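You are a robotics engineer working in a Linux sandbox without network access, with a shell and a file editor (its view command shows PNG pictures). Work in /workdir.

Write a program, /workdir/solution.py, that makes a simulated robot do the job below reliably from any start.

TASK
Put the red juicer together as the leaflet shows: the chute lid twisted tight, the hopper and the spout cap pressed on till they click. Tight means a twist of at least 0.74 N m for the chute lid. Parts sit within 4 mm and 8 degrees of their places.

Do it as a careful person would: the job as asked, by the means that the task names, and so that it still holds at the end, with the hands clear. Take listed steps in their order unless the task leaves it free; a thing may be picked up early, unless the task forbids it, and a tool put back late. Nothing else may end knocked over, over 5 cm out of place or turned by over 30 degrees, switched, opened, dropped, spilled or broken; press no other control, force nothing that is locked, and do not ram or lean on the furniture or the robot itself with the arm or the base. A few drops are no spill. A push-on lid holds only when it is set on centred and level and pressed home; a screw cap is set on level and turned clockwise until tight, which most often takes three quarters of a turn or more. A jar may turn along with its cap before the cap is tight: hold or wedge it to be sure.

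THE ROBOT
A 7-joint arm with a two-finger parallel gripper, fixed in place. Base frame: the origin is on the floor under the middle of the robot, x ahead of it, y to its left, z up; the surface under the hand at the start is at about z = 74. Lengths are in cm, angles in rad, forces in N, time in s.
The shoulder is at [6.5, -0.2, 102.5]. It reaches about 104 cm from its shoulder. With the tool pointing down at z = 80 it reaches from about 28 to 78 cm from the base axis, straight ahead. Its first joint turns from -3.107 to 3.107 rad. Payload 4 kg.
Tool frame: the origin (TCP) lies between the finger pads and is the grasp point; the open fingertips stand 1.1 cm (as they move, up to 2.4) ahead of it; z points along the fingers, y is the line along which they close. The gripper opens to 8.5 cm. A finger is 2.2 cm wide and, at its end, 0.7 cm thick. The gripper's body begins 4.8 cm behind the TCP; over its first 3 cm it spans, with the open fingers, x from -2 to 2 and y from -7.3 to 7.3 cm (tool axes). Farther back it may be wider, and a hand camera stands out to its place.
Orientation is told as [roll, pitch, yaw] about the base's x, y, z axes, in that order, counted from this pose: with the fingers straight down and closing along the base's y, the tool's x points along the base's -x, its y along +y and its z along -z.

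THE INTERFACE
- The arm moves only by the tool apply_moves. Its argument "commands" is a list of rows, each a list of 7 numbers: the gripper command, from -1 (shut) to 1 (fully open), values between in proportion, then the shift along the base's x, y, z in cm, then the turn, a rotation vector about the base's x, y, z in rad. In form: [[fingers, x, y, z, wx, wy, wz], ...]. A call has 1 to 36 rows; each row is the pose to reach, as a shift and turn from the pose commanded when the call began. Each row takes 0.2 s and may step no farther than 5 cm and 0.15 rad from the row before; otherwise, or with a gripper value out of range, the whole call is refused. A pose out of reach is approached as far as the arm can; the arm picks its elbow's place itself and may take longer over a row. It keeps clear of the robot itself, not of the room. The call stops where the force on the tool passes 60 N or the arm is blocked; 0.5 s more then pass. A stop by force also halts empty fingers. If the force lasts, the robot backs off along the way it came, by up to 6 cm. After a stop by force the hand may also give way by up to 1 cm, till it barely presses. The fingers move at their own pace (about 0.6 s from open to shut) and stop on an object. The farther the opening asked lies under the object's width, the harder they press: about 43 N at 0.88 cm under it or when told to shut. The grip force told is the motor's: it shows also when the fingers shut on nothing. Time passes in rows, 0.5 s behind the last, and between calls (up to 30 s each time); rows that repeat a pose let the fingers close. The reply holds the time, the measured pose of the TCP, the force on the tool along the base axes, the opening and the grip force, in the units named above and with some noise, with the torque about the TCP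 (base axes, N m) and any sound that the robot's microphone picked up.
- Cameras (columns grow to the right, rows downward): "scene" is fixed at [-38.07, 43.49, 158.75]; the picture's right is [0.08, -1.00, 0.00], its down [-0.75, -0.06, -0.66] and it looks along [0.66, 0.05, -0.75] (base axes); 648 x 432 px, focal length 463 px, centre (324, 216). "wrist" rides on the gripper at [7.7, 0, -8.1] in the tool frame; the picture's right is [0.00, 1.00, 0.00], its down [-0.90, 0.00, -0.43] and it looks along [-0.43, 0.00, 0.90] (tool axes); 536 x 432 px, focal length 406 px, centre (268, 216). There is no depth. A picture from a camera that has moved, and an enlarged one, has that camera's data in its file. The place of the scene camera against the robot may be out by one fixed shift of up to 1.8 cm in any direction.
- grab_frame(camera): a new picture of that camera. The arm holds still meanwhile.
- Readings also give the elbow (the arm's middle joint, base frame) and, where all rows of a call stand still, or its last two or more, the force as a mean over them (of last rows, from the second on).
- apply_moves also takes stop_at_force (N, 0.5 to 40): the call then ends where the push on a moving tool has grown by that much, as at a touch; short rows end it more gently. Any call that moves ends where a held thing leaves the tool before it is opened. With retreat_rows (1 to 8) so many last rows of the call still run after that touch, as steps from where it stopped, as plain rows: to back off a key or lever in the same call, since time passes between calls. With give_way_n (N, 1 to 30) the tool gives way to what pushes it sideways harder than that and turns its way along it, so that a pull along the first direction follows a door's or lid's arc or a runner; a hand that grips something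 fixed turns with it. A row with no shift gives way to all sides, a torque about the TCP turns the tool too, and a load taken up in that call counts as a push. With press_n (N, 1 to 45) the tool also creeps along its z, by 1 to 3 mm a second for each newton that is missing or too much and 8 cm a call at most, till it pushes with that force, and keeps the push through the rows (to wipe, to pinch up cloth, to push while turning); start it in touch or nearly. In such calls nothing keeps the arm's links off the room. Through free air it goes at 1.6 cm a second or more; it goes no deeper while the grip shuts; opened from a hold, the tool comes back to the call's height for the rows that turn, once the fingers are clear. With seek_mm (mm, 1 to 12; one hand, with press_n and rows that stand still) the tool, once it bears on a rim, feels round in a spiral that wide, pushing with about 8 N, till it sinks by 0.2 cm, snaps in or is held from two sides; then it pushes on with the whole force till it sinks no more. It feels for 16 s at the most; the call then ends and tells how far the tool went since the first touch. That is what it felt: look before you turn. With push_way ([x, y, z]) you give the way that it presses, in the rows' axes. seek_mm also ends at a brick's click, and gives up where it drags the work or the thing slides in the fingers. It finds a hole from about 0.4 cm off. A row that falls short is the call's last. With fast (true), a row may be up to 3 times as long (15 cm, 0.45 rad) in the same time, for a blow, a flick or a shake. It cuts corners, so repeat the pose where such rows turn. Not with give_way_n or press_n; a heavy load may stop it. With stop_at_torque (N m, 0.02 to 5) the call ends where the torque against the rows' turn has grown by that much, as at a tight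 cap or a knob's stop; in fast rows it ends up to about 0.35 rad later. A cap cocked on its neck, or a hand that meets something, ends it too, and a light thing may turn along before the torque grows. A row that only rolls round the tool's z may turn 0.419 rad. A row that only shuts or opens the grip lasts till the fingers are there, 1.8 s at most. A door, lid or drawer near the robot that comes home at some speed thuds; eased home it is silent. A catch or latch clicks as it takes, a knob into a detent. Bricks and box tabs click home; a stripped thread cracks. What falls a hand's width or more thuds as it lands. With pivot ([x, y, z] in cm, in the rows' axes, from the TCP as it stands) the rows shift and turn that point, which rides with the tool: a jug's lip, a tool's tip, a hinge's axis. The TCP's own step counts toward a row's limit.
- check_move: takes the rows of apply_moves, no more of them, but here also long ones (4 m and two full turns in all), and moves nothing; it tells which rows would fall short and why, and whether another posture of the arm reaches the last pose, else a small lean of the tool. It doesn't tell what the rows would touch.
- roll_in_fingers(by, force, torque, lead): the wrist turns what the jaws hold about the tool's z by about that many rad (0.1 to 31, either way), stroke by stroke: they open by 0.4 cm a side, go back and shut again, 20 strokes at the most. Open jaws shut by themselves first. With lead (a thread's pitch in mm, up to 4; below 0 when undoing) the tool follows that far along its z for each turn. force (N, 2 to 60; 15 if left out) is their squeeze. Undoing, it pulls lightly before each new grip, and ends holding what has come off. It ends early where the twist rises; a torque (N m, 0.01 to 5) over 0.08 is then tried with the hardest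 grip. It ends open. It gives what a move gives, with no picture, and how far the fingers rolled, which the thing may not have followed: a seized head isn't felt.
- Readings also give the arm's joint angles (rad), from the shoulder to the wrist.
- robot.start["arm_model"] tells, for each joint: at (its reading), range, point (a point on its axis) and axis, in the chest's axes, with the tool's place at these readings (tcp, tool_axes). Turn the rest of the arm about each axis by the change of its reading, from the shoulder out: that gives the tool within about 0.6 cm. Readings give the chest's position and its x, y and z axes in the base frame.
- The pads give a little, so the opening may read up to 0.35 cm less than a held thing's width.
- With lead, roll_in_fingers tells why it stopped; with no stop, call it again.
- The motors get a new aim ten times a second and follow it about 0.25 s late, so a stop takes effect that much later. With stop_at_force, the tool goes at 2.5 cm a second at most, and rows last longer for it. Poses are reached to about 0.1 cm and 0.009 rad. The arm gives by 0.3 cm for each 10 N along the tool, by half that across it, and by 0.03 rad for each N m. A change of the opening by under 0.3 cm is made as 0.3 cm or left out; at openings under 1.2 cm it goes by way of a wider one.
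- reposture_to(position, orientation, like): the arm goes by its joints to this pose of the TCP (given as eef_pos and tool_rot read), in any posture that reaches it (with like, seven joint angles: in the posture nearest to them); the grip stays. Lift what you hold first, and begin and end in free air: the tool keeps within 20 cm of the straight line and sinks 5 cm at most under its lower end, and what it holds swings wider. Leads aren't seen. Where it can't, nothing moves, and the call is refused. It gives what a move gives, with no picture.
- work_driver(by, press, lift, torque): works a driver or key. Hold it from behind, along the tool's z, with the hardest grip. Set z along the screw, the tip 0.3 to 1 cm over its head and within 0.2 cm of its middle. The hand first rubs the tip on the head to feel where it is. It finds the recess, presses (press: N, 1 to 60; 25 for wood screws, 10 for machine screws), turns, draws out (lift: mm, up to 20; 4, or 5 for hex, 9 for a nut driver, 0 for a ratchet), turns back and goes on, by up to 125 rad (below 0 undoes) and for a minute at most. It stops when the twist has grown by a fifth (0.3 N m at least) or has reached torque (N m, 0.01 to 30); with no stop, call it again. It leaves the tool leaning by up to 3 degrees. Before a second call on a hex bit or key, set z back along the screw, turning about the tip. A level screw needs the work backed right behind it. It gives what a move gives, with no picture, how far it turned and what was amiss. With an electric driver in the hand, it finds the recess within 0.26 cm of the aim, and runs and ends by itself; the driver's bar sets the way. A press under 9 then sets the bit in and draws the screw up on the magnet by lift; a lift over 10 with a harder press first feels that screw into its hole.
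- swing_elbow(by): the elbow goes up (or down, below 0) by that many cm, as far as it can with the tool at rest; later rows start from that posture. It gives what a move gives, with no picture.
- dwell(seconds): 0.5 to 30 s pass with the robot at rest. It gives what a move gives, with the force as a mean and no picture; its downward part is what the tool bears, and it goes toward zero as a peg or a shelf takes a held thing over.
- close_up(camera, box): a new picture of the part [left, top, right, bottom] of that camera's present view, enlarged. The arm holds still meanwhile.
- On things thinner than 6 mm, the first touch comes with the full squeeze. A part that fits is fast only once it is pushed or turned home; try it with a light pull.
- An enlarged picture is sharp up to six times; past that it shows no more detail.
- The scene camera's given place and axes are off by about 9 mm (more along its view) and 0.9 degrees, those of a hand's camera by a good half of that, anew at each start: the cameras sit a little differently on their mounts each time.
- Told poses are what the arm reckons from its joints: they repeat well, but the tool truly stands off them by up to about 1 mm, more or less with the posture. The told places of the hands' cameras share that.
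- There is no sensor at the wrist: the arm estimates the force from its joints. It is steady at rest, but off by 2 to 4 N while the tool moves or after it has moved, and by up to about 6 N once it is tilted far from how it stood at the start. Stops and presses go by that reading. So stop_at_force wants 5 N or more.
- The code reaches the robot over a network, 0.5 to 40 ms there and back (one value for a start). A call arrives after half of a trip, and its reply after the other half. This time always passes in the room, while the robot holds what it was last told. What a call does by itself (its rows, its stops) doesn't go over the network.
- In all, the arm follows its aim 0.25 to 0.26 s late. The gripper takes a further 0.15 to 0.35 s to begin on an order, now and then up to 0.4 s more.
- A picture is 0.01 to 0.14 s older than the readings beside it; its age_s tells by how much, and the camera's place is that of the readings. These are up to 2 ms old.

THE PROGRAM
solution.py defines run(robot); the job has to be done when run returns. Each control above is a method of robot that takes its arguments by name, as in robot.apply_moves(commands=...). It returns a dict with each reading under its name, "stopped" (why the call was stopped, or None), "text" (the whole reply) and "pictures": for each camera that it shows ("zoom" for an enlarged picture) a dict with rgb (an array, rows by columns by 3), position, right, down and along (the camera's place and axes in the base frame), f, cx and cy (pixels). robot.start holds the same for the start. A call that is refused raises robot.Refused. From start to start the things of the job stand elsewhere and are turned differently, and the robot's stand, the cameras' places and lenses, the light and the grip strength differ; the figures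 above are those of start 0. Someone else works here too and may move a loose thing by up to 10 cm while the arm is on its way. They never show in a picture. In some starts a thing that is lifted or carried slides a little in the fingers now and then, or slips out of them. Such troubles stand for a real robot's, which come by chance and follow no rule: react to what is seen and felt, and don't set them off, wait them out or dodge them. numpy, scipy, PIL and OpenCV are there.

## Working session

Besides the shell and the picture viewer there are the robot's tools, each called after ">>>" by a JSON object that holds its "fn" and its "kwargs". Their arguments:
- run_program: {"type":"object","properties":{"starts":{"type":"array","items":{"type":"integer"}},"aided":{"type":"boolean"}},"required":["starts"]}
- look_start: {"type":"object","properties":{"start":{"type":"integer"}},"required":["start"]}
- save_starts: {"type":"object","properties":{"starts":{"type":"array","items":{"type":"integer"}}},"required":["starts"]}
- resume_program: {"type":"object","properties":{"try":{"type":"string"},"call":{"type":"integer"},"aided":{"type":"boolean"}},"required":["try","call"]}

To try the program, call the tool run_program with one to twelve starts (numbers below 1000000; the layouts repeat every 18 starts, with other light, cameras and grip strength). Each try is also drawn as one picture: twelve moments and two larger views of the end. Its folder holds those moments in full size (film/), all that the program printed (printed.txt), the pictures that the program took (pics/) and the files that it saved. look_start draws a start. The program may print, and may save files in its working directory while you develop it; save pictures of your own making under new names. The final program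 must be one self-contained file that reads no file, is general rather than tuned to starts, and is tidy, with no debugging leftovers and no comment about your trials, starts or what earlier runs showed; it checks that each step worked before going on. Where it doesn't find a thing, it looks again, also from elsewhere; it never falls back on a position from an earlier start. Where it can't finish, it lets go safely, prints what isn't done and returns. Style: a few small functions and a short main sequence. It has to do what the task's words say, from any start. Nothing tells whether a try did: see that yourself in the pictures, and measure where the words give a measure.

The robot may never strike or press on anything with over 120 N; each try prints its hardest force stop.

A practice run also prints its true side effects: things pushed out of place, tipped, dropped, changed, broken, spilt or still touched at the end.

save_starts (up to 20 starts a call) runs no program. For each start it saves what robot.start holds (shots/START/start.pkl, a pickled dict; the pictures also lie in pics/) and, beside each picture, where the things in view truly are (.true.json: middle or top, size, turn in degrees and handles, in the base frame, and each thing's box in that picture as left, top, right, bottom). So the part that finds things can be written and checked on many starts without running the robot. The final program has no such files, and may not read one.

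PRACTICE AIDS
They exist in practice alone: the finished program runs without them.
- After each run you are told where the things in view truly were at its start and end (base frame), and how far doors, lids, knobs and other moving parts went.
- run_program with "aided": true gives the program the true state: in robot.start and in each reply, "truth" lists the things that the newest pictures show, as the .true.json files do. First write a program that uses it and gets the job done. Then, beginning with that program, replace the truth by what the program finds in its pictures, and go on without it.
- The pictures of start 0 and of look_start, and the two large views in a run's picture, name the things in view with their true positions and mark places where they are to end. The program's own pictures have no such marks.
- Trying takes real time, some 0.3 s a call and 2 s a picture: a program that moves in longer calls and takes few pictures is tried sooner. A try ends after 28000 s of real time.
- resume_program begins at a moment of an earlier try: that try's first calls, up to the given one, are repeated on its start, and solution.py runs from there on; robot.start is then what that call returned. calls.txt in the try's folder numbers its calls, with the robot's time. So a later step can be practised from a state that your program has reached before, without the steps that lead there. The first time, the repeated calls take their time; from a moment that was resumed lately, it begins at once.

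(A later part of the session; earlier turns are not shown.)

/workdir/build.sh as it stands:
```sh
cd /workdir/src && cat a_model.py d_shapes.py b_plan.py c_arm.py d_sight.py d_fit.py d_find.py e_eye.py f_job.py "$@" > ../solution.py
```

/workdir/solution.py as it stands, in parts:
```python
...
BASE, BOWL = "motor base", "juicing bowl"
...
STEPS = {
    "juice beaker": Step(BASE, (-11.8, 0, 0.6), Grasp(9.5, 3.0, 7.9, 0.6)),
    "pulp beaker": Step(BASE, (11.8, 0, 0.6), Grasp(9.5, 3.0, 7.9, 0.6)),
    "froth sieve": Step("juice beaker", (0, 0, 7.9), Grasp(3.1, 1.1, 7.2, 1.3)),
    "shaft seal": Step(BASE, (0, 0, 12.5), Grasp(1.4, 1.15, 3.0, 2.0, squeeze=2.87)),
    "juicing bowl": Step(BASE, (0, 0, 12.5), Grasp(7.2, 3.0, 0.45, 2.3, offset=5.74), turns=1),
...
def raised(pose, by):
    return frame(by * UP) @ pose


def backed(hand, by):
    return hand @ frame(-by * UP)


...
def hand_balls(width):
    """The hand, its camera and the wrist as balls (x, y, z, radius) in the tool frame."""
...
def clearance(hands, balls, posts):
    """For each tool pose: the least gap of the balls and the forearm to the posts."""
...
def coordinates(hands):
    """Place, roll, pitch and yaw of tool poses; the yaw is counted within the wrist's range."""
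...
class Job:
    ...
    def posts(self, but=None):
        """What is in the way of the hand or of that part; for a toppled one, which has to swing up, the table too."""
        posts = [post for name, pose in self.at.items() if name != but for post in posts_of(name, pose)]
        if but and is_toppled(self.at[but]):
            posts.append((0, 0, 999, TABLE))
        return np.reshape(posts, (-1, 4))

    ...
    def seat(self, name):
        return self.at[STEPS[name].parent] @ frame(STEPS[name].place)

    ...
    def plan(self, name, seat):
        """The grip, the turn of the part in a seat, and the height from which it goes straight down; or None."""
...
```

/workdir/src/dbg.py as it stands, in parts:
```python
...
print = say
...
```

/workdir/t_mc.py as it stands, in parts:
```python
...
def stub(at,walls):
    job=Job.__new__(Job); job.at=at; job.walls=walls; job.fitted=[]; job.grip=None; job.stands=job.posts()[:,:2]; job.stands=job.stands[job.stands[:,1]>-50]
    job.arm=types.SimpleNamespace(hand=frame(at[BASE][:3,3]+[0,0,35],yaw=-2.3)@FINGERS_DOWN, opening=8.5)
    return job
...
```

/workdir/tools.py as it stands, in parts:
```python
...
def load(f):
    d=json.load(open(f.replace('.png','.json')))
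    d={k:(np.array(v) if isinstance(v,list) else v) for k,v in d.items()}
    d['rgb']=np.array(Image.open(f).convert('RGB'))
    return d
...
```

```bash
cd /workdir && export OMP_NUM_THREADS=1 OPENBLAS_NUM_THREADS=1 && python - <<'EOF'
import pickle, numpy as np
from solution import *
from t_mc import stub
base,walls,at=pickle.load(open('t34.pkl','rb')); at={BASE:base}|at
job=stub(at,walls)
for n in list(STEPS)[:3]: at[n]=job.seat(n); job.fitted.append(n)
g,st,rise=job.plan('shaft seal',job.seat('shaft seal')); take=at['shaft seal']@g
way=np.array([take,backed(take,4),backed(take,9),raised(take,14)]); b=hand_balls(5.0)
print(coordinates(take).round(2), 'parts',clearance(way,b,job.posts('shaft seal')).min().round(2),'wall',(clearance(way,b,walls).min()+1.7).round(2))
EOF
sh build.sh dbg.py
```

```text
[64.92  2.43 76.67  0.   -0.21 -1.14] parts 0.9 wall 1.64
```

>>> {"fn": "run_program", "kwargs": {"starts": [167,168,171,186]}}

```text
start 167: the program ran to its end; ended at 502 s after 315 calls; force stops 0; side effects: none; picture: runs/054_start167/film.png
truly, at the start (base frame, cm): motor base middle [36.6, 36.3, 82.2], turned -45.0 degrees; juice beaker middle [37.9, 53.6, 78.8], turned -133.0 degrees; pulp beaker middle [64.0, 38.4, 78.8], turned 43.0 degrees; froth sieve middle [58.1, 25.3, 75.5], turned -40.0 degrees; shaft seal middle [61.5, 1.0, 74.7], turned 99.0 degrees; juicing bowl middle [12.0, 64.4, 77.6], turned 45.0 degrees; wiper cage middle [16.7, 49.8, 76.5], turned -47.0 degrees; cone strainer middle [31.5, 63.5, 76.8], turned 20.0 degrees; screw auger middle [48.1, 47.5, 78.4], turned -32.0 degrees; food pusher middle [63.0, 10.9, 79.6], turned -78.0 degrees; spout cap middle [24.1, 34.9, 75.0], turned 26.0 degrees; chute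 lid middle [79.7, 32.0, 79.6], turned 89.0 degrees; feed hopper middle [48.6, 16.1, 76.2], turned 43.0 degrees
truly, at the end (base frame, cm): motor base middle [36.6, 36.3, 82.2], turned -45.0 degrees; juice beaker middle [28.3, 44.6, 79.4], turned -130.0 degrees; pulp beaker middle [45.0, 27.9, 79.4], turned 84.0 degrees; froth sieve middle [28.3, 44.5, 84.1], turned -33.0 degrees; juicing bowl middle [36.5, 36.1, 90.1], turned -44.0 degrees; food pusher middle [36.6, 36.2, 102.7], turned -78.0 degrees; spout cap middle [29.2, 43.5, 90.6], turned -18.0 degrees; chute lid middle [36.7, 36.2, 98.1], turned 2.0 degrees; feed hopper middle [36.7, 36.2, 104.7], turned 40.0 degrees
truly, parts that move: green tray right inner wall turns from 90 (shut) to 0 (open) degrees: -0 at the start, -0 to -0 on the way, -0 at the end; green tray right wall top turns from 90 (shut) to 0 (open) degrees: -0 at the start, -0 to -0 on the way, -0 at the end; green tray right outer wall turns from 90 (shut) to 0 (open) degrees: 0 at the start, 0 to 0 on the way, 0 at the end; green tray right front ear turns from 90 (shut) to 0 (open) degrees: -0 at the start, -0 to -0 on the way, -0 at the end
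The juicer is put together.

start 168: the program ran to its end; ended at 518 s after 322 calls; force stops 0; side effects: none; picture: runs/054_start168/film.png
truly, at the start (base frame, cm): motor base middle [36.6, 36.3, 82.2], turned -45.0 degrees; juice beaker middle [41.5, 56.1, 78.8], turned 58.0 degrees; pulp beaker middle [54.7, 47.5, 78.8], turned 86.0 degrees; froth sieve middle [72.0, 39.1, 75.5], turned -148.0 degrees; juicing bowl middle [9.7, 63.8, 77.6], turned 42.0 degrees; wiper cage middle [16.3, 49.4, 76.5], turned 134.0 degrees; cone strainer middle [25.9, 58.7, 76.8], turned -114.0 degrees; screw auger middle [80.8, 26.5, 78.4], turned 96.0 degrees; food pusher middle [58.4, 6.6, 79.6], turned -123.0 degrees; spout cap middle [46.6, 42.4, 75.0], turned 130.0 degrees; chute lid middle [69.3, 14.6, 79.6], turned 38.0 degrees; feed hopper middle [50.2, 13.3, 76.2], turned -55.0 degrees; green tray right inner wall middle [4.1, 73.0, 74.1], turned to -0.0 degrees (shut 90.0, open 0.0)
truly, at the end (base frame, cm): motor base middle [36.6, 36.3, 82.2], turned -45.0 degrees; juice beaker middle [28.3, 44.5, 79.4], turned 57.0 degrees; pulp beaker middle [44.9, 28.0, 79.4], turned 86.0 degrees; froth sieve middle [28.1, 44.6, 84.1], turned -179.0 degrees; juicing bowl middle [36.3, 36.2, 90.1], turned -44.0 degrees; food pusher middle [36.5, 36.4, 102.7], turned -123.0 degrees; spout cap middle [29.0, 43.6, 90.6], turned 96.0 degrees; chute lid middle [36.5, 36.3, 98.1], turned -51.0 degrees; feed hopper middle [36.5, 36.3, 104.7], turned -56.0 degrees
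truly, parts that move: green tray right inner wall turns from 90 (shut) to 0 (open) degrees: -0 at the start, -0 to -0 on the way, -0 at the end; green tray right back ear turns from 90 (shut) to 0 (open) degrees: 0 at the start, 0 to 0 on the way, 0 at the end; green tray right wall top turns from 90 (shut) to 0 (open) degrees: -0 at the start, -0 to -0 on the way, -0 at the end; green tray right outer wall turns from 90 (shut) to 0 (open) degrees: 0 at the start, 0 to 0 on the way, 0 at the end; green tray right front ear turns from 90 (shut) to 0 (open) degrees: -0 at the start, -0 to -0 on the way, -0 at the end
   lowered juicing bowl [ 0.08 -0.12  0.33]
The juicer is put together.

start 171: the program ran to its end; ended at 525 s after 318 calls; force stops 0; side effects: none; picture: runs/054_start171/film.png
truly, at the start (base frame, cm): motor base middle [43.6, 36.3, 82.2], turned -45.0 degrees; juice beaker middle [56.0, 47.1, 78.8], turned -168.0 degrees; pulp beaker middle [60.9, 36.3, 78.8], turned -45.0 degrees; froth sieve middle [75.5, 9.5, 75.5], turned 140.0 degrees; shaft seal middle [69.3, 1.4, 74.7], turned 161.0 degrees; juicing bowl middle [20.5, 66.9, 77.6], turned 43.0 degrees; wiper cage middle [22.8, 50.0, 76.5], turned -47.0 degrees; cone strainer middle [38.8, 62.3, 76.8], turned -44.0 degrees; screw auger middle [68.8, 27.2, 78.4], turned 22.0 degrees; food pusher middle [64.1, 6.9, 79.6], turned -77.0 degrees; spout cap middle [44.5, 20.9, 75.0], turned -1.0 degrees; chute lid middle [74.8, 44.4, 79.6], turned 66.0 degrees; feed hopper middle [57.7, 16.0, 76.2], turned 130.0 degrees
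truly, at the end (base frame, cm): motor base middle [43.6, 36.3, 82.2], turned -45.0 degrees; juice beaker middle [35.3, 44.8, 79.4], turned -177.0 degrees; pulp beaker middle [51.9, 28.0, 79.4], turned -44.0 degrees; froth sieve middle [35.3, 44.7, 84.1], turned 140.0 degrees; juicing bowl middle [43.4, 36.2, 90.1], turned -45.0 degrees; food pusher middle [43.6, 36.3, 102.7], turned -79.0 degrees; spout cap middle [36.2, 43.7, 90.6], turned 52.0 degrees; chute lid middle [43.6, 36.3, 98.1], turned -22.0 degrees; feed hopper middle [43.6, 36.3, 104.7], turned 129.0 degrees
truly, parts that move: green tray right inner wall turns from 90 (shut) to 0 (open) degrees: -0 at the start, -0 to -0 on the way, -0 at the end; green tray right wall top turns from 90 (shut) to 0 (open) degrees: -0 at the start, -0 to -0 on the way, -0 at the end; green tray right outer wall turns from 90 (shut) to 0 (open) degrees: 0 at the start, 0 to 0 on the way, 0 at the end; green tray right front ear turns from 90 (shut) to 0 (open) degrees: -0 at the start, -0 to -0 on the way, -0 at the end; green tray right back ear turns from 90 (shut) to 0 (open) degrees: 0 at the start, 0 to 0 on the way, 0 at the end
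The juicer is put together.

start 186: the program ran to its end; ended at 528 s after 337 calls; force stops 0; side effects: none; picture: runs/054_start186/film.png
truly, at the start (base frame, cm): motor base middle [36.6, 36.3, 82.2], turned -45.0 degrees; juice beaker middle [41.5, 56.1, 78.8], turned 58.0 degrees; pulp beaker middle [54.7, 47.5, 78.8], turned 86.0 degrees; froth sieve middle [72.0, 39.1, 75.5], turned -148.0 degrees; shaft seal middle [64.9, 2.3, 74.7], turned 131.0 degrees; juicing bowl middle [9.7, 63.8, 77.6], turned 42.0 degrees; wiper cage middle [16.3, 49.4, 76.5], turned 134.0 degrees; cone strainer middle [25.9, 58.7, 76.8], turned -114.0 degrees; screw auger middle [80.8, 26.5, 78.4], turned 96.0 degrees; food pusher middle [58.4, 6.6, 79.6], turned -123.0 degrees; spout cap middle [46.6, 42.4, 75.0], turned 130.0 degrees; chute lid middle [69.3, 14.6, 79.6], turned 38.0 degrees; feed hopper middle [50.2, 13.3, 76.2], turned -55.0 degrees
truly, at the end (base frame, cm): motor base middle [36.6, 36.3, 82.2], turned -45.0 degrees; juice beaker middle [28.4, 44.6, 79.4], turned 57.0 degrees; pulp beaker middle [44.9, 27.8, 79.4], turned 86.0 degrees; froth sieve middle [28.3, 44.7, 84.1], turned -169.0 degrees; juicing bowl middle [36.4, 36.2, 90.1], turned -44.0 degrees; food pusher middle [36.4, 36.2, 102.7], turned -124.0 degrees; spout cap middle [29.1, 43.6, 90.6], turned 96.0 degrees; chute lid middle [36.5, 36.3, 98.1], turned -52.0 degrees; feed hopper middle [36.5, 36.3, 104.7], turned -58.0 degrees
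truly, parts that move: green tray right inner wall turns from 90 (shut) to 0 (open) degrees: -0 at the start, -0 to -0 on the way, -0 at the end; green tray right wall top turns from 90 (shut) to 0 (open) degrees: -0 at the start, -0 to -0 on the way, -0 at the end; green tray right outer wall turns from 90 (shut) to 0 (open) degrees: 0 at the start, 0 to 0 on the way, 0 at the end; green tray right front ear turns from 90 (shut) to 0 (open) degrees: -0 at the start, -0 to -0 on the way, -0 at the end; green tray right back ear turns from 90 (shut) to 0 (open) degrees: 0 at the start, 0 to 0 on the way, 0 at the end
The juicer is put together.
```

```bash
cd /workdir && sh build.sh && rm -rf old/src_055 && cp -r src old/src_055 && cp solution.py old/solution_055.py && grep -c -E "leant|blocked" runs/054_*/log.txt; for r in runs/054_*; do echo $r; python - "$r" <<'EOF'
import sys,re
t=open(sys.argv[1]+'/log.txt').read()
lid=t.split('===== chute lid')[1].split('=====')[0]
print(' peak twist', max(float(m) for m in re.findall(r"T \[[-\d.]+, [-\d.]+, ([-\d.]+)\]",lid)), ' sounds', re.findall(r"heard: [^']*",t))
EOF
done; awk 'length>120' solution.py | wc -l; grep -c "development only" solution.py; diff old/solution_051.py solution.py
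```

```text
runs/054_start167/log.txt:0
runs/054_start168/log.txt:0
runs/054_start171/log.txt:0
runs/054_start186/log.txt:0
runs/054_start167
 peak twist 1.05  sounds ['heard: snap', 'heard: snap']
runs/054_start168
 peak twist 1.06  sounds ['heard: snap', 'heard: snap']
runs/054_start171
 peak twist 1.05  sounds ['heard: snap', 'heard: snap']
runs/054_start186
 peak twist 1.07  sounds ['heard: snap', 'heard: snap']
0
0
253c253
<     middle += [(0, 0, -back, 4.6) for back in (13, 19, 25, 31)]
---
>     middle += [(0, 0, -back, 4.6) for back in (13, 19, 25)] + [(0, 0, -WRIST_TO_TCP, 6.1)]
333,334c333,334
<     gap = clearance(ways, balls, posts).min(0)
<     cost = 60 * (0.3 - gap).clip(0) - gap.clip(None, 2.5) - clearance(ways, balls, walls).min(0).clip(-6, 4)
---
>     gap, to_wall = clearance(ways, balls, posts).min(0), clearance(ways, balls, walls).min(0).clip(-6, 4)
>     cost = 60 * (0.3 - gap).clip(0) - gap.clip(None, 2.5) + 5 * (-to_wall).clip(0) - to_wall
```

>>> {"fn": "run_program", "kwargs": {"starts": [200,201,202,203,204,205,206,207,208,209,210,211]}}

```text
start 200: the program ran to its end; ended at 495 s after 313 calls; force stops 0; side effects: none; picture: runs/055_start200/film.png
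truly, at the start (base frame, cm): motor base middle [35.0, 42.4, 82.2], turned -47.0 degrees; juice beaker middle [40.5, 69.2, 78.8], turned -110.0 degrees; pulp beaker middle [53.2, 53.9, 78.8], turned 137.0 degrees; froth sieve middle [58.6, 37.9, 75.5], turned -47.0 degrees; shaft seal middle [54.8, 30.3, 74.7], turned 23.0 degrees; juicing bowl middle [6.0, 69.3, 77.6], turned -118.0 degrees; wiper cage middle [15.8, 56.4, 76.5], turned -44.0 degrees; cone strainer middle [26.0, 67.1, 76.8], turned 43.0 degrees; screw auger middle [80.7, 35.3, 78.4], turned 35.0 degrees; food pusher middle [58.3, 11.7, 79.6], turned 128.0 degrees; spout cap middle [43.5, 55.0, 75.0], turned -72.0 degrees; chute lid middle [72.2, 47.7, 79.6], turned 81.0 degrees; feed hopper middle [49.9, 20.3, 76.2], turned 44.0 degrees
truly, at the end (base frame, cm): motor base middle [35.0, 42.4, 82.2], turned -47.0 degrees; juice beaker middle [26.9, 51.2, 79.4], turned -170.0 degrees; pulp beaker middle [43.1, 33.7, 79.4], turned 165.0 degrees; froth sieve middle [27.1, 51.1, 84.1], turned -48.0 degrees; juicing bowl middle [34.8, 42.4, 90.1], turned -46.0 degrees; food pusher middle [34.9, 42.5, 102.7], turned 128.0 degrees; spout cap middle [27.7, 50.0, 90.6], turned -49.0 degrees; chute lid middle [34.9, 42.5, 98.1], turned -13.0 degrees; feed hopper middle [34.9, 42.5, 104.7], turned 44.0 degrees
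truly, parts that move: green tray right inner wall turns from 90 (shut) to 0 (open) degrees: -0 at the start, -0 to -0 on the way, -0 at the end; green tray right wall top turns from 90 (shut) to 0 (open) degrees: -0 at the start, -0 to -0 on the way, -0 at the end; green tray right front ear turns from 90 (shut) to 0 (open) degrees: -0 at the start, -0 to -0 on the way, -0 at the end; green tray right outer wall turns from 90 (shut) to 0 (open) degrees: 0 at the start, 0 to 0 on the way, 0 at the end
The juicer is put together.

start 201: the program ran to its end; ended at 523 s after 346 calls; force stops 0; side effects: none; picture: runs/055_start201/film.png
truly, at the start (base frame, cm): motor base middle [26.0, 46.9, 82.2], turned -45.0 degrees; juice beaker middle [29.1, 68.6, 78.8], turned -54.0 degrees; pulp beaker middle [46.1, 48.8, 78.8], turned 178.0 degrees; froth sieve middle [36.3, 57.4, 75.5], turned 78.0 degrees; shaft seal middle [48.9, 10.3, 74.7], turned -76.0 degrees; juicing bowl middle [1.3, 76.2, 77.6], turned 45.0 degrees; wiper cage middle [6.2, 61.0, 76.5], turned -45.0 degrees; cone strainer middle [14.8, 70.6, 76.8], turned -32.0 degrees; screw auger middle [60.7, 40.8, 78.4], turned 139.0 degrees; food pusher middle [45.4, 17.8, 79.6], turned -6.0 degrees; spout cap middle [11.9, 46.7, 75.0], turned -30.0 degrees; chute lid middle [55.7, 24.4, 79.6], turned 47.0 degrees; feed hopper middle [39.2, 27.6, 76.2], turned 49.0 degrees
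truly, at the end (base frame, cm): motor base middle [26.0, 46.9, 82.2], turned -45.0 degrees; juice beaker middle [17.6, 55.3, 79.4], turned -120.0 degrees; pulp beaker middle [34.3, 38.5, 79.4], turned 175.0 degrees; froth sieve middle [17.7, 55.3, 84.1], turned 107.0 degrees; juicing bowl middle [25.9, 46.7, 90.1], turned -44.0 degrees; food pusher middle [26.1, 46.8, 102.7], turned -11.0 degrees; spout cap middle [18.6, 54.1, 90.6], turned -84.0 degrees; chute lid middle [26.0, 46.8, 98.1], turned -47.0 degrees; feed hopper middle [26.0, 46.8, 104.7], turned 48.0 degrees
truly, parts that move: green tray right inner wall turns from 90 (shut) to 0 (open) degrees: -0 at the start, -0 to -0 on the way, -0 at the end; green tray right wall top turns from 90 (shut) to 0 (open) degrees: -0 at the start, -0 to -0 on the way, -0 at the end; green tray right outer wall turns from 90 (shut) to 0 (open) degrees: 0 at the start, 0 to 0 on the way, 0 at the end; green tray right front ear turns from 90 (shut) to 0 (open) degrees: -0 at the start, -0 to -0 on the way, -0 at the end
The juicer is put together.

start 202: the program ran to its end; ended at 511 s after 315 calls; force stops 0; side effects: none; picture: runs/055_start202/film.png
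truly, at the start (base frame, cm): motor base middle [40.5, 33.6, 82.2], turned -44.0 degrees; juice beaker middle [43.8, 53.1, 78.8], turned 20.0 degrees; pulp beaker middle [55.9, 45.0, 78.8], turned -93.0 degrees; froth sieve middle [65.9, 36.7, 75.5], turned 25.0 degrees; shaft seal middle [62.6, -2.7, 74.7], turned -132.0 degrees; juicing bowl middle [18.4, 65.3, 77.6], turned 43.0 degrees; wiper cage middle [19.4, 47.1, 76.5], turned -46.0 degrees; cone strainer middle [32.8, 61.1, 76.8], turned -43.0 degrees; screw auger middle [75.9, 27.6, 78.4], turned 75.0 degrees; food pusher middle [81.7, 18.3, 79.6], turned -108.0 degrees; spout cap middle [39.0, 20.6, 75.0], turned -147.0 degrees; chute lid middle [70.9, 9.7, 79.6], turned 42.0 degrees; feed hopper middle [57.7, 16.5, 76.2], turned -58.0 degrees
truly, at the end (base frame, cm): motor base middle [40.5, 33.6, 82.2], turned -44.0 degrees; juice beaker middle [32.2, 41.9, 79.4], turned 25.0 degrees; pulp beaker middle [48.9, 25.5, 79.4], turned -93.0 degrees; froth sieve middle [32.0, 42.0, 84.1], turned 27.0 degrees; juicing bowl middle [40.5, 33.4, 90.1], turned -45.0 degrees; food pusher middle [40.6, 33.6, 102.7], turned -98.0 degrees; spout cap middle [33.2, 40.9, 90.6], turned -146.0 degrees; chute lid middle [40.6, 33.6, 98.1], turned -44.0 degrees; feed hopper middle [40.6, 33.6, 104.7], turned -56.0 degrees
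truly, parts that move: green tray right inner wall turns from 90 (shut) to 0 (open) degrees: -0 at the start, -0 to -0 on the way, -0 at the end; green tray right wall top turns from 90 (shut) to 0 (open) degrees: -0 at the start, -0 to -0 on the way, -0 at the end; green tray right outer wall turns from 90 (shut) to 0 (open) degrees: 0 at the start, 0 to 0 on the way, 0 at the end; green tray right back ear turns from 90 (shut) to 0 (open) degrees: 0 at the start, 0 to 0 on the way, 0 at the end
The juicer is put together.

start 203: the program ran to its end; ended at 649 s after 438 calls; force stops 0; side effects: none; picture: runs/055_start203/film.png
truly, at the start (base frame, cm): motor base middle [36.6, 36.3, 82.2], turned -45.0 degrees; juice beaker middle [37.9, 53.6, 78.8], turned -133.0 degrees; pulp beaker middle [64.0, 38.4, 78.8], turned 43.0 degrees; froth sieve middle [58.1, 25.3, 75.5], turned -40.0 degrees; shaft seal middle [61.5, 1.0, 74.7], turned 99.0 degrees; juicing bowl middle [12.0, 64.4, 77.6], turned 45.0 degrees; wiper cage middle [16.7, 49.8, 76.5], turned -47.0 degrees; cone strainer middle [31.5, 63.5, 76.8], turned 20.0 degrees; screw auger middle [48.1, 47.5, 78.4], turned -32.0 degrees; food pusher middle [63.0, 10.9, 79.6], turned -78.0 degrees; spout cap middle [24.1, 34.9, 75.0], turned 26.0 degrees; chute lid middle [79.7, 32.0, 79.6], turned 89.0 degrees; feed hopper middle [48.6, 16.1, 76.2], turned 43.0 degrees
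truly, at the end (base frame, cm): motor base middle [36.6, 36.3, 82.2], turned -45.0 degrees; juice beaker middle [28.3, 44.4, 79.4], turned -131.0 degrees; pulp beaker middle [44.9, 27.9, 79.4], turned 93.0 degrees; froth sieve middle [28.3, 44.5, 84.1], turned -34.0 degrees; juicing bowl middle [36.3, 36.1, 90.1], turned -45.0 degrees; food pusher middle [36.4, 36.2, 102.7], turned -79.0 degrees; spout cap middle [29.1, 43.6, 90.6], turned -20.0 degrees; chute lid middle [36.5, 36.3, 98.1], turned 1.0 degrees; feed hopper middle [36.5, 36.3, 104.7], turned 40.0 degrees
truly, parts that move: green tray right inner wall turns from 90 (shut) to 0 (open) degrees: -0 at the start, -0 to -0 on the way, -0 at the end; green tray right wall top turns from 90 (shut) to 0 (open) degrees: -0 at the start, -0 to -0 on the way, -0 at the end; green tray right outer wall turns from 90 (shut) to 0 (open) degrees: 0 at the start, 0 to 0 on the way, 0 at the end
Trying again: the juicing bowl does not go into its seat.
The juicer is put together.

start 204: the program ran to its end; ended at 511 s after 319 calls; force stops 0; side effects: none; picture: runs/055_start204/film.png
truly, at the start (base frame, cm): motor base middle [36.6, 36.3, 82.2], turned -45.0 degrees; juice beaker middle [41.5, 56.1, 78.8], turned 58.0 degrees; pulp beaker middle [54.7, 47.5, 78.8], turned 86.0 degrees; froth sieve middle [72.0, 39.1, 75.5], turned -148.0 degrees; shaft seal middle [64.9, 2.3, 74.7], turned 131.0 degrees; juicing bowl middle [9.7, 63.8, 77.6], turned 42.0 degrees; wiper cage middle [16.3, 49.4, 76.5], turned 134.0 degrees; cone strainer middle [25.9, 58.7, 76.8], turned -114.0 degrees; screw auger middle [80.8, 26.5, 78.4], turned 96.0 degrees; food pusher middle [58.4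, 6.6, 79.6], turned -123.0 degrees; spout cap middle [46.6, 42.4, 75.0], turned 130.0 degrees; chute lid middle [69.3, 14.6, 79.6], turned 38.0 degrees; feed hopper middle [50.2, 13.3, 76.2], turned -55.0 degrees
truly, at the end (base frame, cm): motor base middle [36.6, 36.3, 82.2], turned -45.0 degrees; juice beaker middle [28.3, 44.5, 79.4], turned 64.0 degrees; pulp beaker middle [45.0, 27.9, 79.4], turned 86.0 degrees; froth sieve middle [28.3, 44.5, 84.1], turned -169.0 degrees; juicing bowl middle [36.4, 36.1, 90.1], turned -44.0 degrees; food pusher middle [36.6, 36.2, 102.7], turned -124.0 degrees; spout cap middle [29.1, 43.6, 90.6], turned -165.0 degrees; chute lid middle [36.6, 36.3, 98.1], turned -52.0 degrees; feed hopper middle [36.6, 36.3, 104.7], turned -58.0 degrees
truly, parts that move: green tray right inner wall turns from 90 (shut) to 0 (open) degrees: -0 at the start, -0 to -0 on the way, -0 at the end; green tray right wall top turns from 90 (shut) to 0 (open) degrees: -0 at the start, -0 to -0 on the way, -0 at the end; green tray right outer wall turns from 90 (shut) to 0 (open) degrees: 0 at the start, 0 to 0 on the way, 0 at the end; green tray right front ear turns from 90 (shut) to 0 (open) degrees: -0 at the start, -0 to -0 on the way, -0 at the end; green tray right back ear turns from 90 (shut) to 0 (open) degrees: 0 at the start, 0 to 0 on the way, 0 at the end
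The juicer is put together.

start 205: the program ran to its end; ended at 500 s after 313 calls; force stops 0; side effects: none; picture: runs/055_start205/film.png
truly, at the start (base frame, cm): motor base middle [22.9, 37.7, 82.2], turned -45.0 degrees; juice beaker middle [55.8, 47.0, 78.8], turned -42.0 degrees; pulp beaker middle [38.7, 41.8, 78.8], turned -72.0 degrees; froth sieve middle [42.5, 55.4, 75.5], turned -126.0 degrees; shaft seal middle [44.2, 11.0, 74.7], turned -98.0 degrees; juicing bowl middle [-0.2, 67.9, 77.6], turned 46.0 degrees; wiper cage middle [6.2, 53.9, 76.5], turned -45.0 degrees; cone strainer middle [17.7, 65.2, 76.8], turned 170.0 degrees; screw auger middle [49.1, 29.6, 78.4], turned 106.0 degrees; food pusher middle [68.1, 26.3, 79.6], turned 113.0 degrees; spout cap middle [27.6, 50.7, 75.0], turned 44.0 degrees; chute lid middle [56.8, 15.2, 79.6], turned 40.0 degrees; feed hopper middle [39.4, 20.1, 76.2], turned 34.0 degrees
truly, at the end (base frame, cm): motor base middle [22.9, 37.7, 82.2], turned -45.0 degrees; juice beaker middle [14.4, 46.0, 79.4], turned -46.0 degrees; pulp beaker middle [31.2, 29.4, 79.4], turned -78.0 degrees; froth sieve middle [14.5, 46.0, 84.1], turned -119.0 degrees; juicing bowl middle [22.8, 37.6, 90.1], turned -44.0 degrees; food pusher middle [23.1, 37.7, 102.7], turned 109.0 degrees; spout cap middle [15.5, 45.0, 90.6], turned 64.0 degrees; chute lid middle [23.0, 37.7, 98.1], turned -55.0 degrees; feed hopper middle [23.0, 37.7, 104.7], turned 38.0 degrees
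truly, parts that move: green tray right inner wall turns from 90 (shut) to 0 (open) degrees: -0 at the start, -0 to -0 on the way, -0 at the end; green tray right wall top turns from 90 (shut) to 0 (open) degrees: -0 at the start, -0 to -0 on the way, -0 at the end; green tray right front ear turns from 90 (shut) to 0 (open) degrees: -0 at the start, -0 to -0 on the way, -0 at the end; green tray right outer wall turns from 90 (shut) to 0 (open) degrees: 0 at the start, 0 to 0 on the way, 0 at the end
The juicer is put together.

start 206: the program ran to its end; ended at 586 s after 362 calls; force stops 0; side effects: none; picture: runs/055_start206/film.png
truly, at the start (base frame, cm): motor base middle [38.7, 39.2, 82.2], turned -45.0 degrees; juice beaker middle [47.3, 58.4, 78.8], turned 41.0 degrees; pulp beaker middle [60.4, 49.6, 78.8], turned -64.0 degrees; froth sieve middle [64.5, 29.5, 75.5], turned 7.0 degrees; shaft seal middle [67.7, 5.7, 74.7], turned -97.0 degrees; juicing bowl middle [14.4, 67.5, 77.6], turned 40.0 degrees; wiper cage middle [24.5, 57.9, 76.5], turned -45.0 degrees; cone strainer middle [37.3, 68.6, 76.8], turned -21.0 degrees; screw auger middle [75.7, 42.0, 78.4], turned 15.0 degrees; food pusher middle [61.9, 12.7, 79.6], turned -34.0 degrees; spout cap middle [38.5, 24.7, 75.0], turned -170.0 degrees; chute lid middle [74.7, 15.7, 79.6], turned -46.0 degrees; feed hopper middle [53.0, 19.9, 76.2], turned 45.0 degrees
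truly, at the end (base frame, cm): motor base middle [46.9, 40.4, 82.2], turned -42.0 degrees; juice beaker middle [38.4, 48.3, 79.4], turned 0.0 degrees; pulp beaker middle [55.8, 32.3, 79.4], turned 8.0 degrees; froth sieve middle [38.4, 48.2, 84.1], turned 8.0 degrees; juicing bowl middle [46.9, 40.2, 90.1], turned -42.0 degrees; food pusher middle [47.1, 40.3, 102.7], turned -32.0 degrees; spout cap middle [39.3, 47.3, 90.6], turned -168.0 degrees; chute lid middle [47.0, 40.4, 98.1], turned -134.0 degrees; feed hopper middle [47.0, 40.4, 104.7], turned 57.0 degrees
truly, parts that move: green tray right inner wall turns from 90 (shut) to 0 (open) degrees: -0 at the start, -0 to -0 on the way, -0 at the end; green tray right wall top turns from 90 (shut) to 0 (open) degrees: -0 at the start, -0 to -0 on the way, -0 at the end; green tray right front ear turns from 90 (shut) to 0 (open) degrees: -0 at the start, -0 to -0 on the way, -0 at the end; green tray right outer wall turns from 90 (shut) to 0 (open) degrees: 0 at the start, 0 to 0 on the way, 0 at the end
Trying again: the motor base has moved.
The juicer is put together.

start 207: the program ran to its end; ended at 1700 s after 975 calls; force stops 0; side effects: none; picture: runs/055_start207/film.png
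truly, at the start (base frame, cm): motor base middle [43.6, 36.3, 82.2], turned -45.0 degrees; juice beaker middle [56.0, 47.1, 78.8], turned -168.0 degrees; pulp beaker middle [60.9, 36.3, 78.8], turned -45.0 degrees; froth sieve middle [75.5, 9.5, 75.5], turned 140.0 degrees; shaft seal middle [69.3, 1.4, 74.7], turned 161.0 degrees; juicing bowl middle [20.5, 66.9, 77.6], turned 43.0 degrees; wiper cage middle [22.8, 50.0, 76.5], turned -47.0 degrees; cone strainer middle [38.8, 62.3, 76.8], turned -44.0 degrees; screw auger middle [68.8, 27.2, 78.4], turned 22.0 degrees; food pusher middle [64.1, 6.9, 79.6], turned -77.0 degrees; spout cap middle [44.6, 20.9, 75.0], turned -1.0 degrees; chute lid middle [74.8, 44.4, 79.6], turned 66.0 degrees; feed hopper middle [57.7, 16.0, 76.2], turned 130.0 degrees
truly, at the end (base frame, cm): motor base middle [43.6, 36.2, 82.2], turned -45.0 degrees; juice beaker middle [35.3, 44.5, 79.4], turned -179.0 degrees; pulp beaker middle [51.9, 27.8, 79.4], turned -44.0 degrees; froth sieve middle [35.4, 44.4, 84.1], turned 140.0 degrees; juicing bowl middle [43.5, 36.1, 90.1], turned -48.0 degrees; screw auger middle [43.7, 36.3, 92.4], turned 21.0 degrees; food pusher middle [62.9, 15.6, 76.7], turned -114.0 degrees; spout cap middle [36.7, 43.9, 90.6], turned 47.0 degrees; chute lid middle [43.7, 36.2, 98.1], turned -25.0 degrees; feed hopper middle [43.7, 36.2, 104.7], turned 128.0 degrees
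truly, parts that move: green tray right back ear turns from 90 (shut) to 0 (open) degrees: 0 at the start, 0 to 0 on the way, 0 at the end; green tray right inner wall turns from 90 (shut) to 0 (open) degrees: -0 at the start, -0 to -0 on the way, -0 at the end; green tray right wall top turns from 90 (shut) to 0 (open) degrees: -0 at the start, -0 to -0 on the way, -0 at the end; green tray right outer wall turns from 90 (shut) to 0 (open) degrees: 0 at the start, 0 to 0 on the way, 0 at the end; green tray right front ear turns from 90 (shut) to 0 (open) degrees: -0 at the start, -0 to -0 on the way, -0 at the end
Trying again: the part has slipped out of the fingers.
Trying again: the food pusher does not go into its seat.
Trying again: the food pusher does not go into its seat.
Trying again: the food pusher does not go into its seat.
Trying again: the food pusher does not go into its seat.
Stopped: the food pusher could not be fitted. Not done: food pusher.

start 208: the program ran to its end; ended at 504 s after 324 calls; force stops 0; side effects: none; picture: runs/055_start208/film.png
truly, at the start (base frame, cm): motor base middle [40.1, 32.7, 82.2], turned -45.0 degrees; juice beaker middle [43.0, 50.6, 78.8], turned -48.0 degrees; pulp beaker middle [52.0, 39.3, 78.8], turned 50.0 degrees; froth sieve middle [78.1, 22.8, 75.5], turned -13.0 degrees; juicing bowl middle [22.1, 68.8, 77.6], turned -136.0 degrees; wiper cage middle [19.2, 44.9, 76.5], turned -43.0 degrees; cone strainer middle [32.7, 58.0, 76.8], turned -43.0 degrees; screw auger middle [66.3, 41.8, 78.4], turned 128.0 degrees; food pusher middle [59.6, 3.6, 79.6], turned -121.0 degrees; spout cap middle [25.7, 32.9, 75.0], turned -88.0 degrees; chute lid middle [70.3, 9.7, 79.6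], turned 39.0 degrees; feed hopper middle [54.5, 14.9, 76.2], turned 44.0 degrees
truly, at the end (base frame, cm): motor base middle [40.1, 32.7, 82.2], turned -45.0 degrees; juice beaker middle [31.8, 41.0, 79.4], turned -49.0 degrees; pulp beaker middle [48.5, 24.4, 79.4], turned 19.0 degrees; froth sieve middle [31.8, 41.0, 84.1], turned -19.0 degrees; juicing bowl middle [39.9, 32.5, 90.1], turned -45.0 degrees; food pusher middle [40.1, 32.5, 102.7], turned -127.0 degrees; spout cap middle [32.7, 40.0, 90.6], turned -58.0 degrees; chute lid middle [40.0, 32.6, 98.1], turned -58.0 degrees; feed hopper middle [40.0, 32.6, 104.7], turned 36.0 degrees
truly, parts that move: green tray right inner wall turns from 90 (shut) to 0 (open) degrees: -0 at the start, -0 to -0 on the way, -0 at the end; green tray right back ear turns from 90 (shut) to 0 (open) degrees: 0 at the start, 0 to 0 on the way, 0 at the end; green tray right wall top turns from 90 (shut) to 0 (open) degrees: -0 at the start, -0 to -0 on the way, -0 at the end; green tray right outer wall turns from 90 (shut) to 0 (open) degrees: 0 at the start, 0 to 0 on the way, 0 at the end; green tray right front ear turns from 90 (shut) to 0 (open) degrees: -0 at the start, -0 to -0 on the way, -0 at the end
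The juicer is put together.

start 209: the program ran to its end; ended at 516 s after 324 calls; force stops 0; side effects: none; picture: runs/055_start209/film.png
truly, at the start (base frame, cm): motor base middle [33.0, 46.9, 82.2], turned -45.0 degrees; juice beaker middle [35.5, 68.2, 78.8], turned 136.0 degrees; pulp beaker middle [45.0, 58.4, 78.8], turned 164.0 degrees; froth sieve middle [56.9, 45.7, 75.5], turned -123.0 degrees; shaft seal middle [53.3, 37.4, 74.7], turned 55.0 degrees; juicing bowl middle [12.2, 80.5, 77.6], turned 46.0 degrees; wiper cage middle [12.0, 60.3, 76.5], turned -39.0 degrees; cone strainer middle [21.7, 69.2, 76.8], turned -42.0 degrees; screw auger middle [78.7, 48.9, 78.4], turned 5.0 degrees; food pusher middle [61.4, 19.6, 79.6], turned -49.0 degrees; spout cap middle [20.8, 45.5, 75.0], turned 65.0 degrees; chute lid middle [69.2, 32.7, 79.6], turned -69.0 degrees; feed hopper middle [48.3, 24.4, 76.2], turned 47.0 degrees
truly, at the end (base frame, cm): motor base middle [33.0, 46.9, 82.2], turned -45.0 degrees; juice beaker middle [24.7, 55.3, 79.4], turned 84.0 degrees; pulp beaker middle [41.4, 38.6, 79.4], turned -151.0 degrees; froth sieve middle [24.7, 55.3, 84.1], turned -117.0 degrees; juicing bowl middle [32.8, 46.8, 90.1], turned -44.0 degrees; food pusher middle [33.0, 47.0, 102.7], turned -20.0 degrees; spout cap middle [25.5, 54.2, 90.6], turned 13.0 degrees; chute lid middle [32.9, 47.0, 98.1], turned -161.0 degrees; feed hopper middle [32.9, 47.0, 104.7], turned 42.0 degrees
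truly, parts that move: green tray right inner wall turns from 90 (shut) to 0 (open) degrees: -0 at the start, -0 to -0 on the way, -0 at the end; green tray right wall top turns from 90 (shut) to 0 (open) degrees: -0 at the start, -0 to -0 on the way, -0 at the end; green tray right outer wall turns from 90 (shut) to 0 (open) degrees: 0 at the start, 0 to 0 on the way, 0 at the end; green tray right back ear turns from 90 (shut) to 0 (open) degrees: 0 at the start, 0 to 0 on the way, 0 at the end; green tray right front ear turns from 90 (shut) to 0 (open) degrees: -0 at the start, -0 to -0 on the way, -0 at the end
The juicer is put together.

start 210: the program ran to its end; ended at 505 s after 327 calls; force stops 0; side effects: none; picture: runs/055_start210/film.png
truly, at the start (base frame, cm): motor base middle [31.1, 39.4, 82.2], turned -41.0 degrees; juice beaker middle [37.3, 60.9, 78.8], turned 140.0 degrees; pulp beaker middle [54.8, 28.8, 78.8], turned 136.0 degrees; froth sieve middle [60.2, 51.5, 75.5], turned 64.0 degrees; shaft seal middle [58.9, 9.7, 74.7], turned -58.0 degrees; juicing bowl middle [9.8, 72.0, 77.6], turned 45.0 degrees; wiper cage middle [16.5, 59.2, 76.5], turned 40.0 degrees; cone strainer middle [26.3, 67.8, 76.8], turned 51.0 degrees; screw auger middle [45.0, 49.6, 78.4], turned -68.0 degrees; food pusher middle [63.8, 19.6, 79.6], turned 83.0 degrees; spout cap middle [7.8, 54.0, 75.0], turned 144.0 degrees; chute lid middle [71.9, 32.2, 79.6], turned 149.0 degrees; feed hopper middle [45.5, 18.5, 76.2], turned 47.0 degrees
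truly, at the end (base frame, cm): motor base middle [31.1, 39.4, 82.2], turned -42.0 degrees; juice beaker middle [22.2, 47.3, 79.4], turned 114.0 degrees; pulp beaker middle [40.0, 31.6, 79.4], turned 129.0 degrees; froth sieve middle [22.2, 47.4, 84.1], turned 13.0 degrees; juicing bowl middle [31.0, 39.4, 90.1], turned -41.0 degrees; food pusher middle [31.1, 39.5, 102.7], turned 81.0 degrees; spout cap middle [23.3, 46.3, 90.6], turned 85.0 degrees; chute lid middle [31.1, 39.5, 98.1], turned 59.0 degrees; feed hopper middle [31.1, 39.5, 104.7], turned 49.0 degrees
truly, parts that move: green tray right inner wall turns from 90 (shut) to 0 (open) degrees: -0 at the start, -0 to -0 on the way, -0 at the end; green tray right wall top turns from 90 (shut) to 0 (open) degrees: -0 at the start, -0 to -0 on the way, -0 at the end; green tray right front ear turns from 90 (shut) to 0 (open) degrees: -0 at the start, -0 to -0 on the way, -0 at the end; green tray right outer wall turns from 90 (shut) to 0 (open) degrees: 0 at the start, 0 to 0 on the way, 0 at the end
The juicer is put together.

start 211: the program ran to its end; ended at 594 s after 376 calls; force stops 0; side effects: none; picture: runs/055_start211/film.png
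truly, at the start (base frame, cm): motor base middle [48.3, 14.4, 82.2], turned -89.0 degrees; juice beaker middle [62.8, 24.8, 78.8], turned 127.0 degrees; pulp beaker middle [62.5, 3.6, 78.8], turned -96.0 degrees; froth sieve middle [79.9, -10.1, 75.5], turned 79.0 degrees; shaft seal middle [66.7, -12.4, 74.7], turned -58.0 degrees; juicing bowl middle [54.0, 52.1, 77.6], turned 0.0 degrees; wiper cage middle [46.3, 38.5, 76.5], turned -94.0 degrees; cone strainer middle [74.1, 39.8, 76.8], turned -56.0 degrees; screw auger middle [77.2, 1.8, 78.4], turned 137.0 degrees; food pusher middle [57.0, -10.6, 79.6], turned 83.0 degrees; spout cap middle [58.5, 16.3, 75.0], turned 93.0 degrees; chute lid middle [56.8, -23.1, 79.6], turned 173.0 degrees; feed hopper middle [46.0, -8.8, 76.2], turned -1.0 degrees
truly, at the end (base frame, cm): motor base middle [48.3, 14.4, 82.2], turned -89.0 degrees; juice beaker middle [48.1, 26.1, 79.4], turned 128.0 degrees; pulp beaker middle [48.6, 2.6, 79.4], turned -86.0 degrees; froth sieve middle [48.2, 26.0, 84.1], turned 154.0 degrees; juicing bowl middle [48.1, 14.3, 90.1], turned -89.0 degrees; food pusher middle [48.3, 14.2, 102.7], turned 86.0 degrees; spout cap middle [48.1, 24.7, 90.6], turned 142.0 degrees; chute lid middle [48.3, 14.3, 98.1], turned 86.0 degrees; feed hopper middle [48.3, 14.3, 104.7], turned 2.0 degrees
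truly, parts that move: green tray right inner wall turns from 90 (shut) to 0 (open) degrees: -0 at the start, -0 to -0 on the way, -0 at the end; green tray right wall top turns from 90 (shut) to 0 (open) degrees: -0 at the start, -0 to -0 on the way, -0 at the end; green tray right front ear turns from 90 (shut) to 0 (open) degrees: -0 at the start, -0 to -0 on the way, -0 at the end
Trying again: the screw auger has moved.
Trying again: the part has slipped out of the fingers.
The juicer is put together.
```

```bash
cd /workdir && cmp solution.py runs/055_start211/solution.py && echo same && python - <<'EOF'
import glob
from PIL import Image, ImageDraw
W,H=122,98
a = sorted(glob.glob('runs/055_start211/pics/*_wrist.png'))[13:]
im=Image.new('RGB',(W*11,H*((len(a)+10)//11)))
for i,f in enumerate(a):
    p=Image.open(f).convert('RGB').resize((W,H)); ImageDraw.Draw(p).text((3,3),f.split('/')[-1][:3],fill=(0,0,255)); im.paste(p,(i%11*W,i//11*H))
im.save('v.png')
EOF
```

```text
same
```

View /workdir/runs/055_start207/film.png

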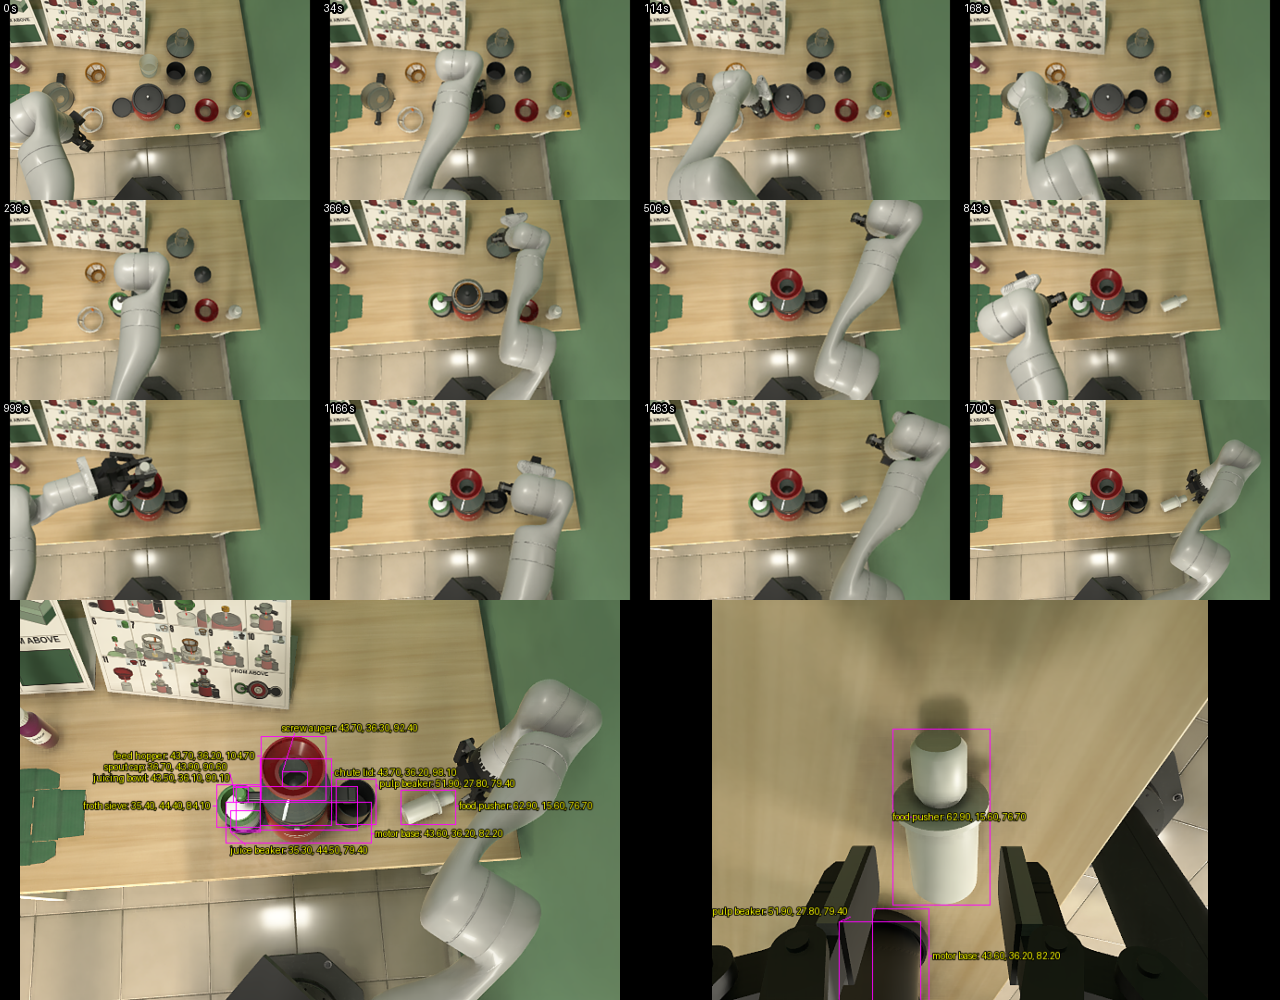

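View /workdir/v.png

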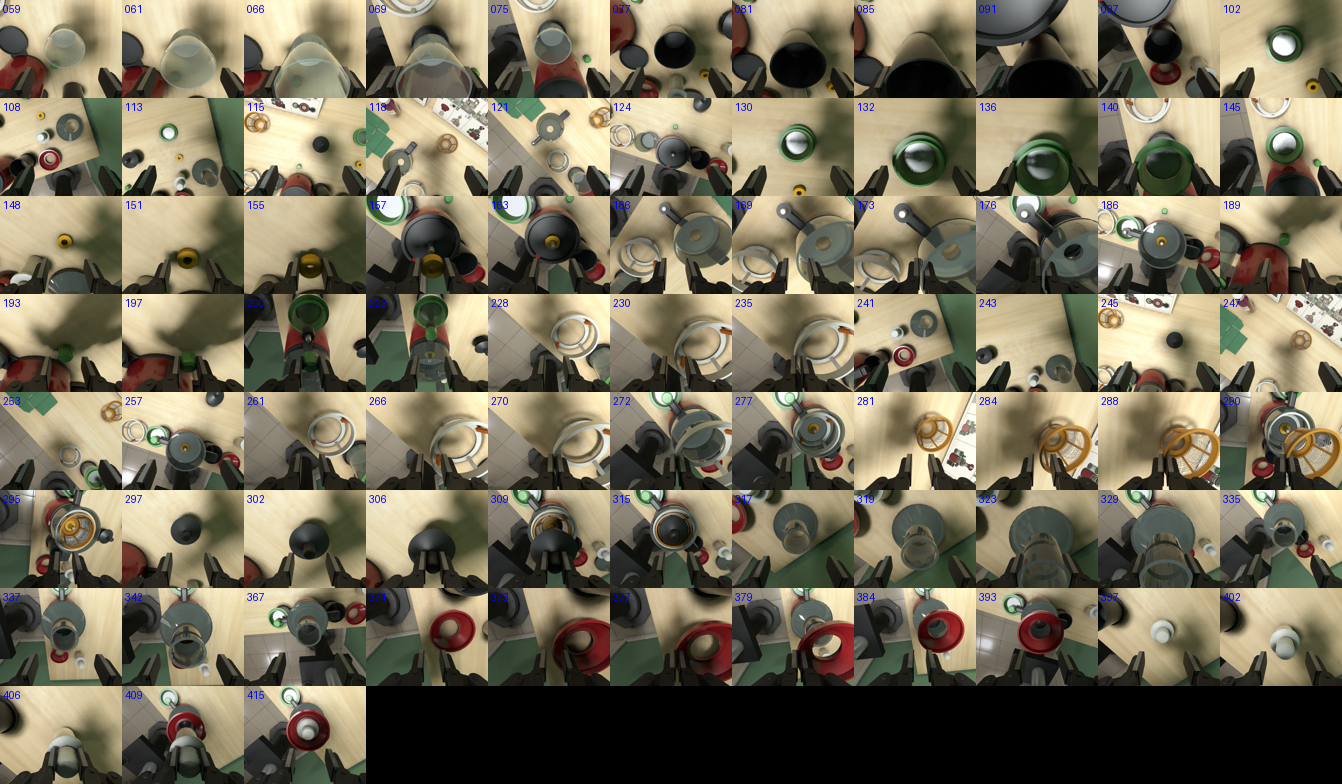

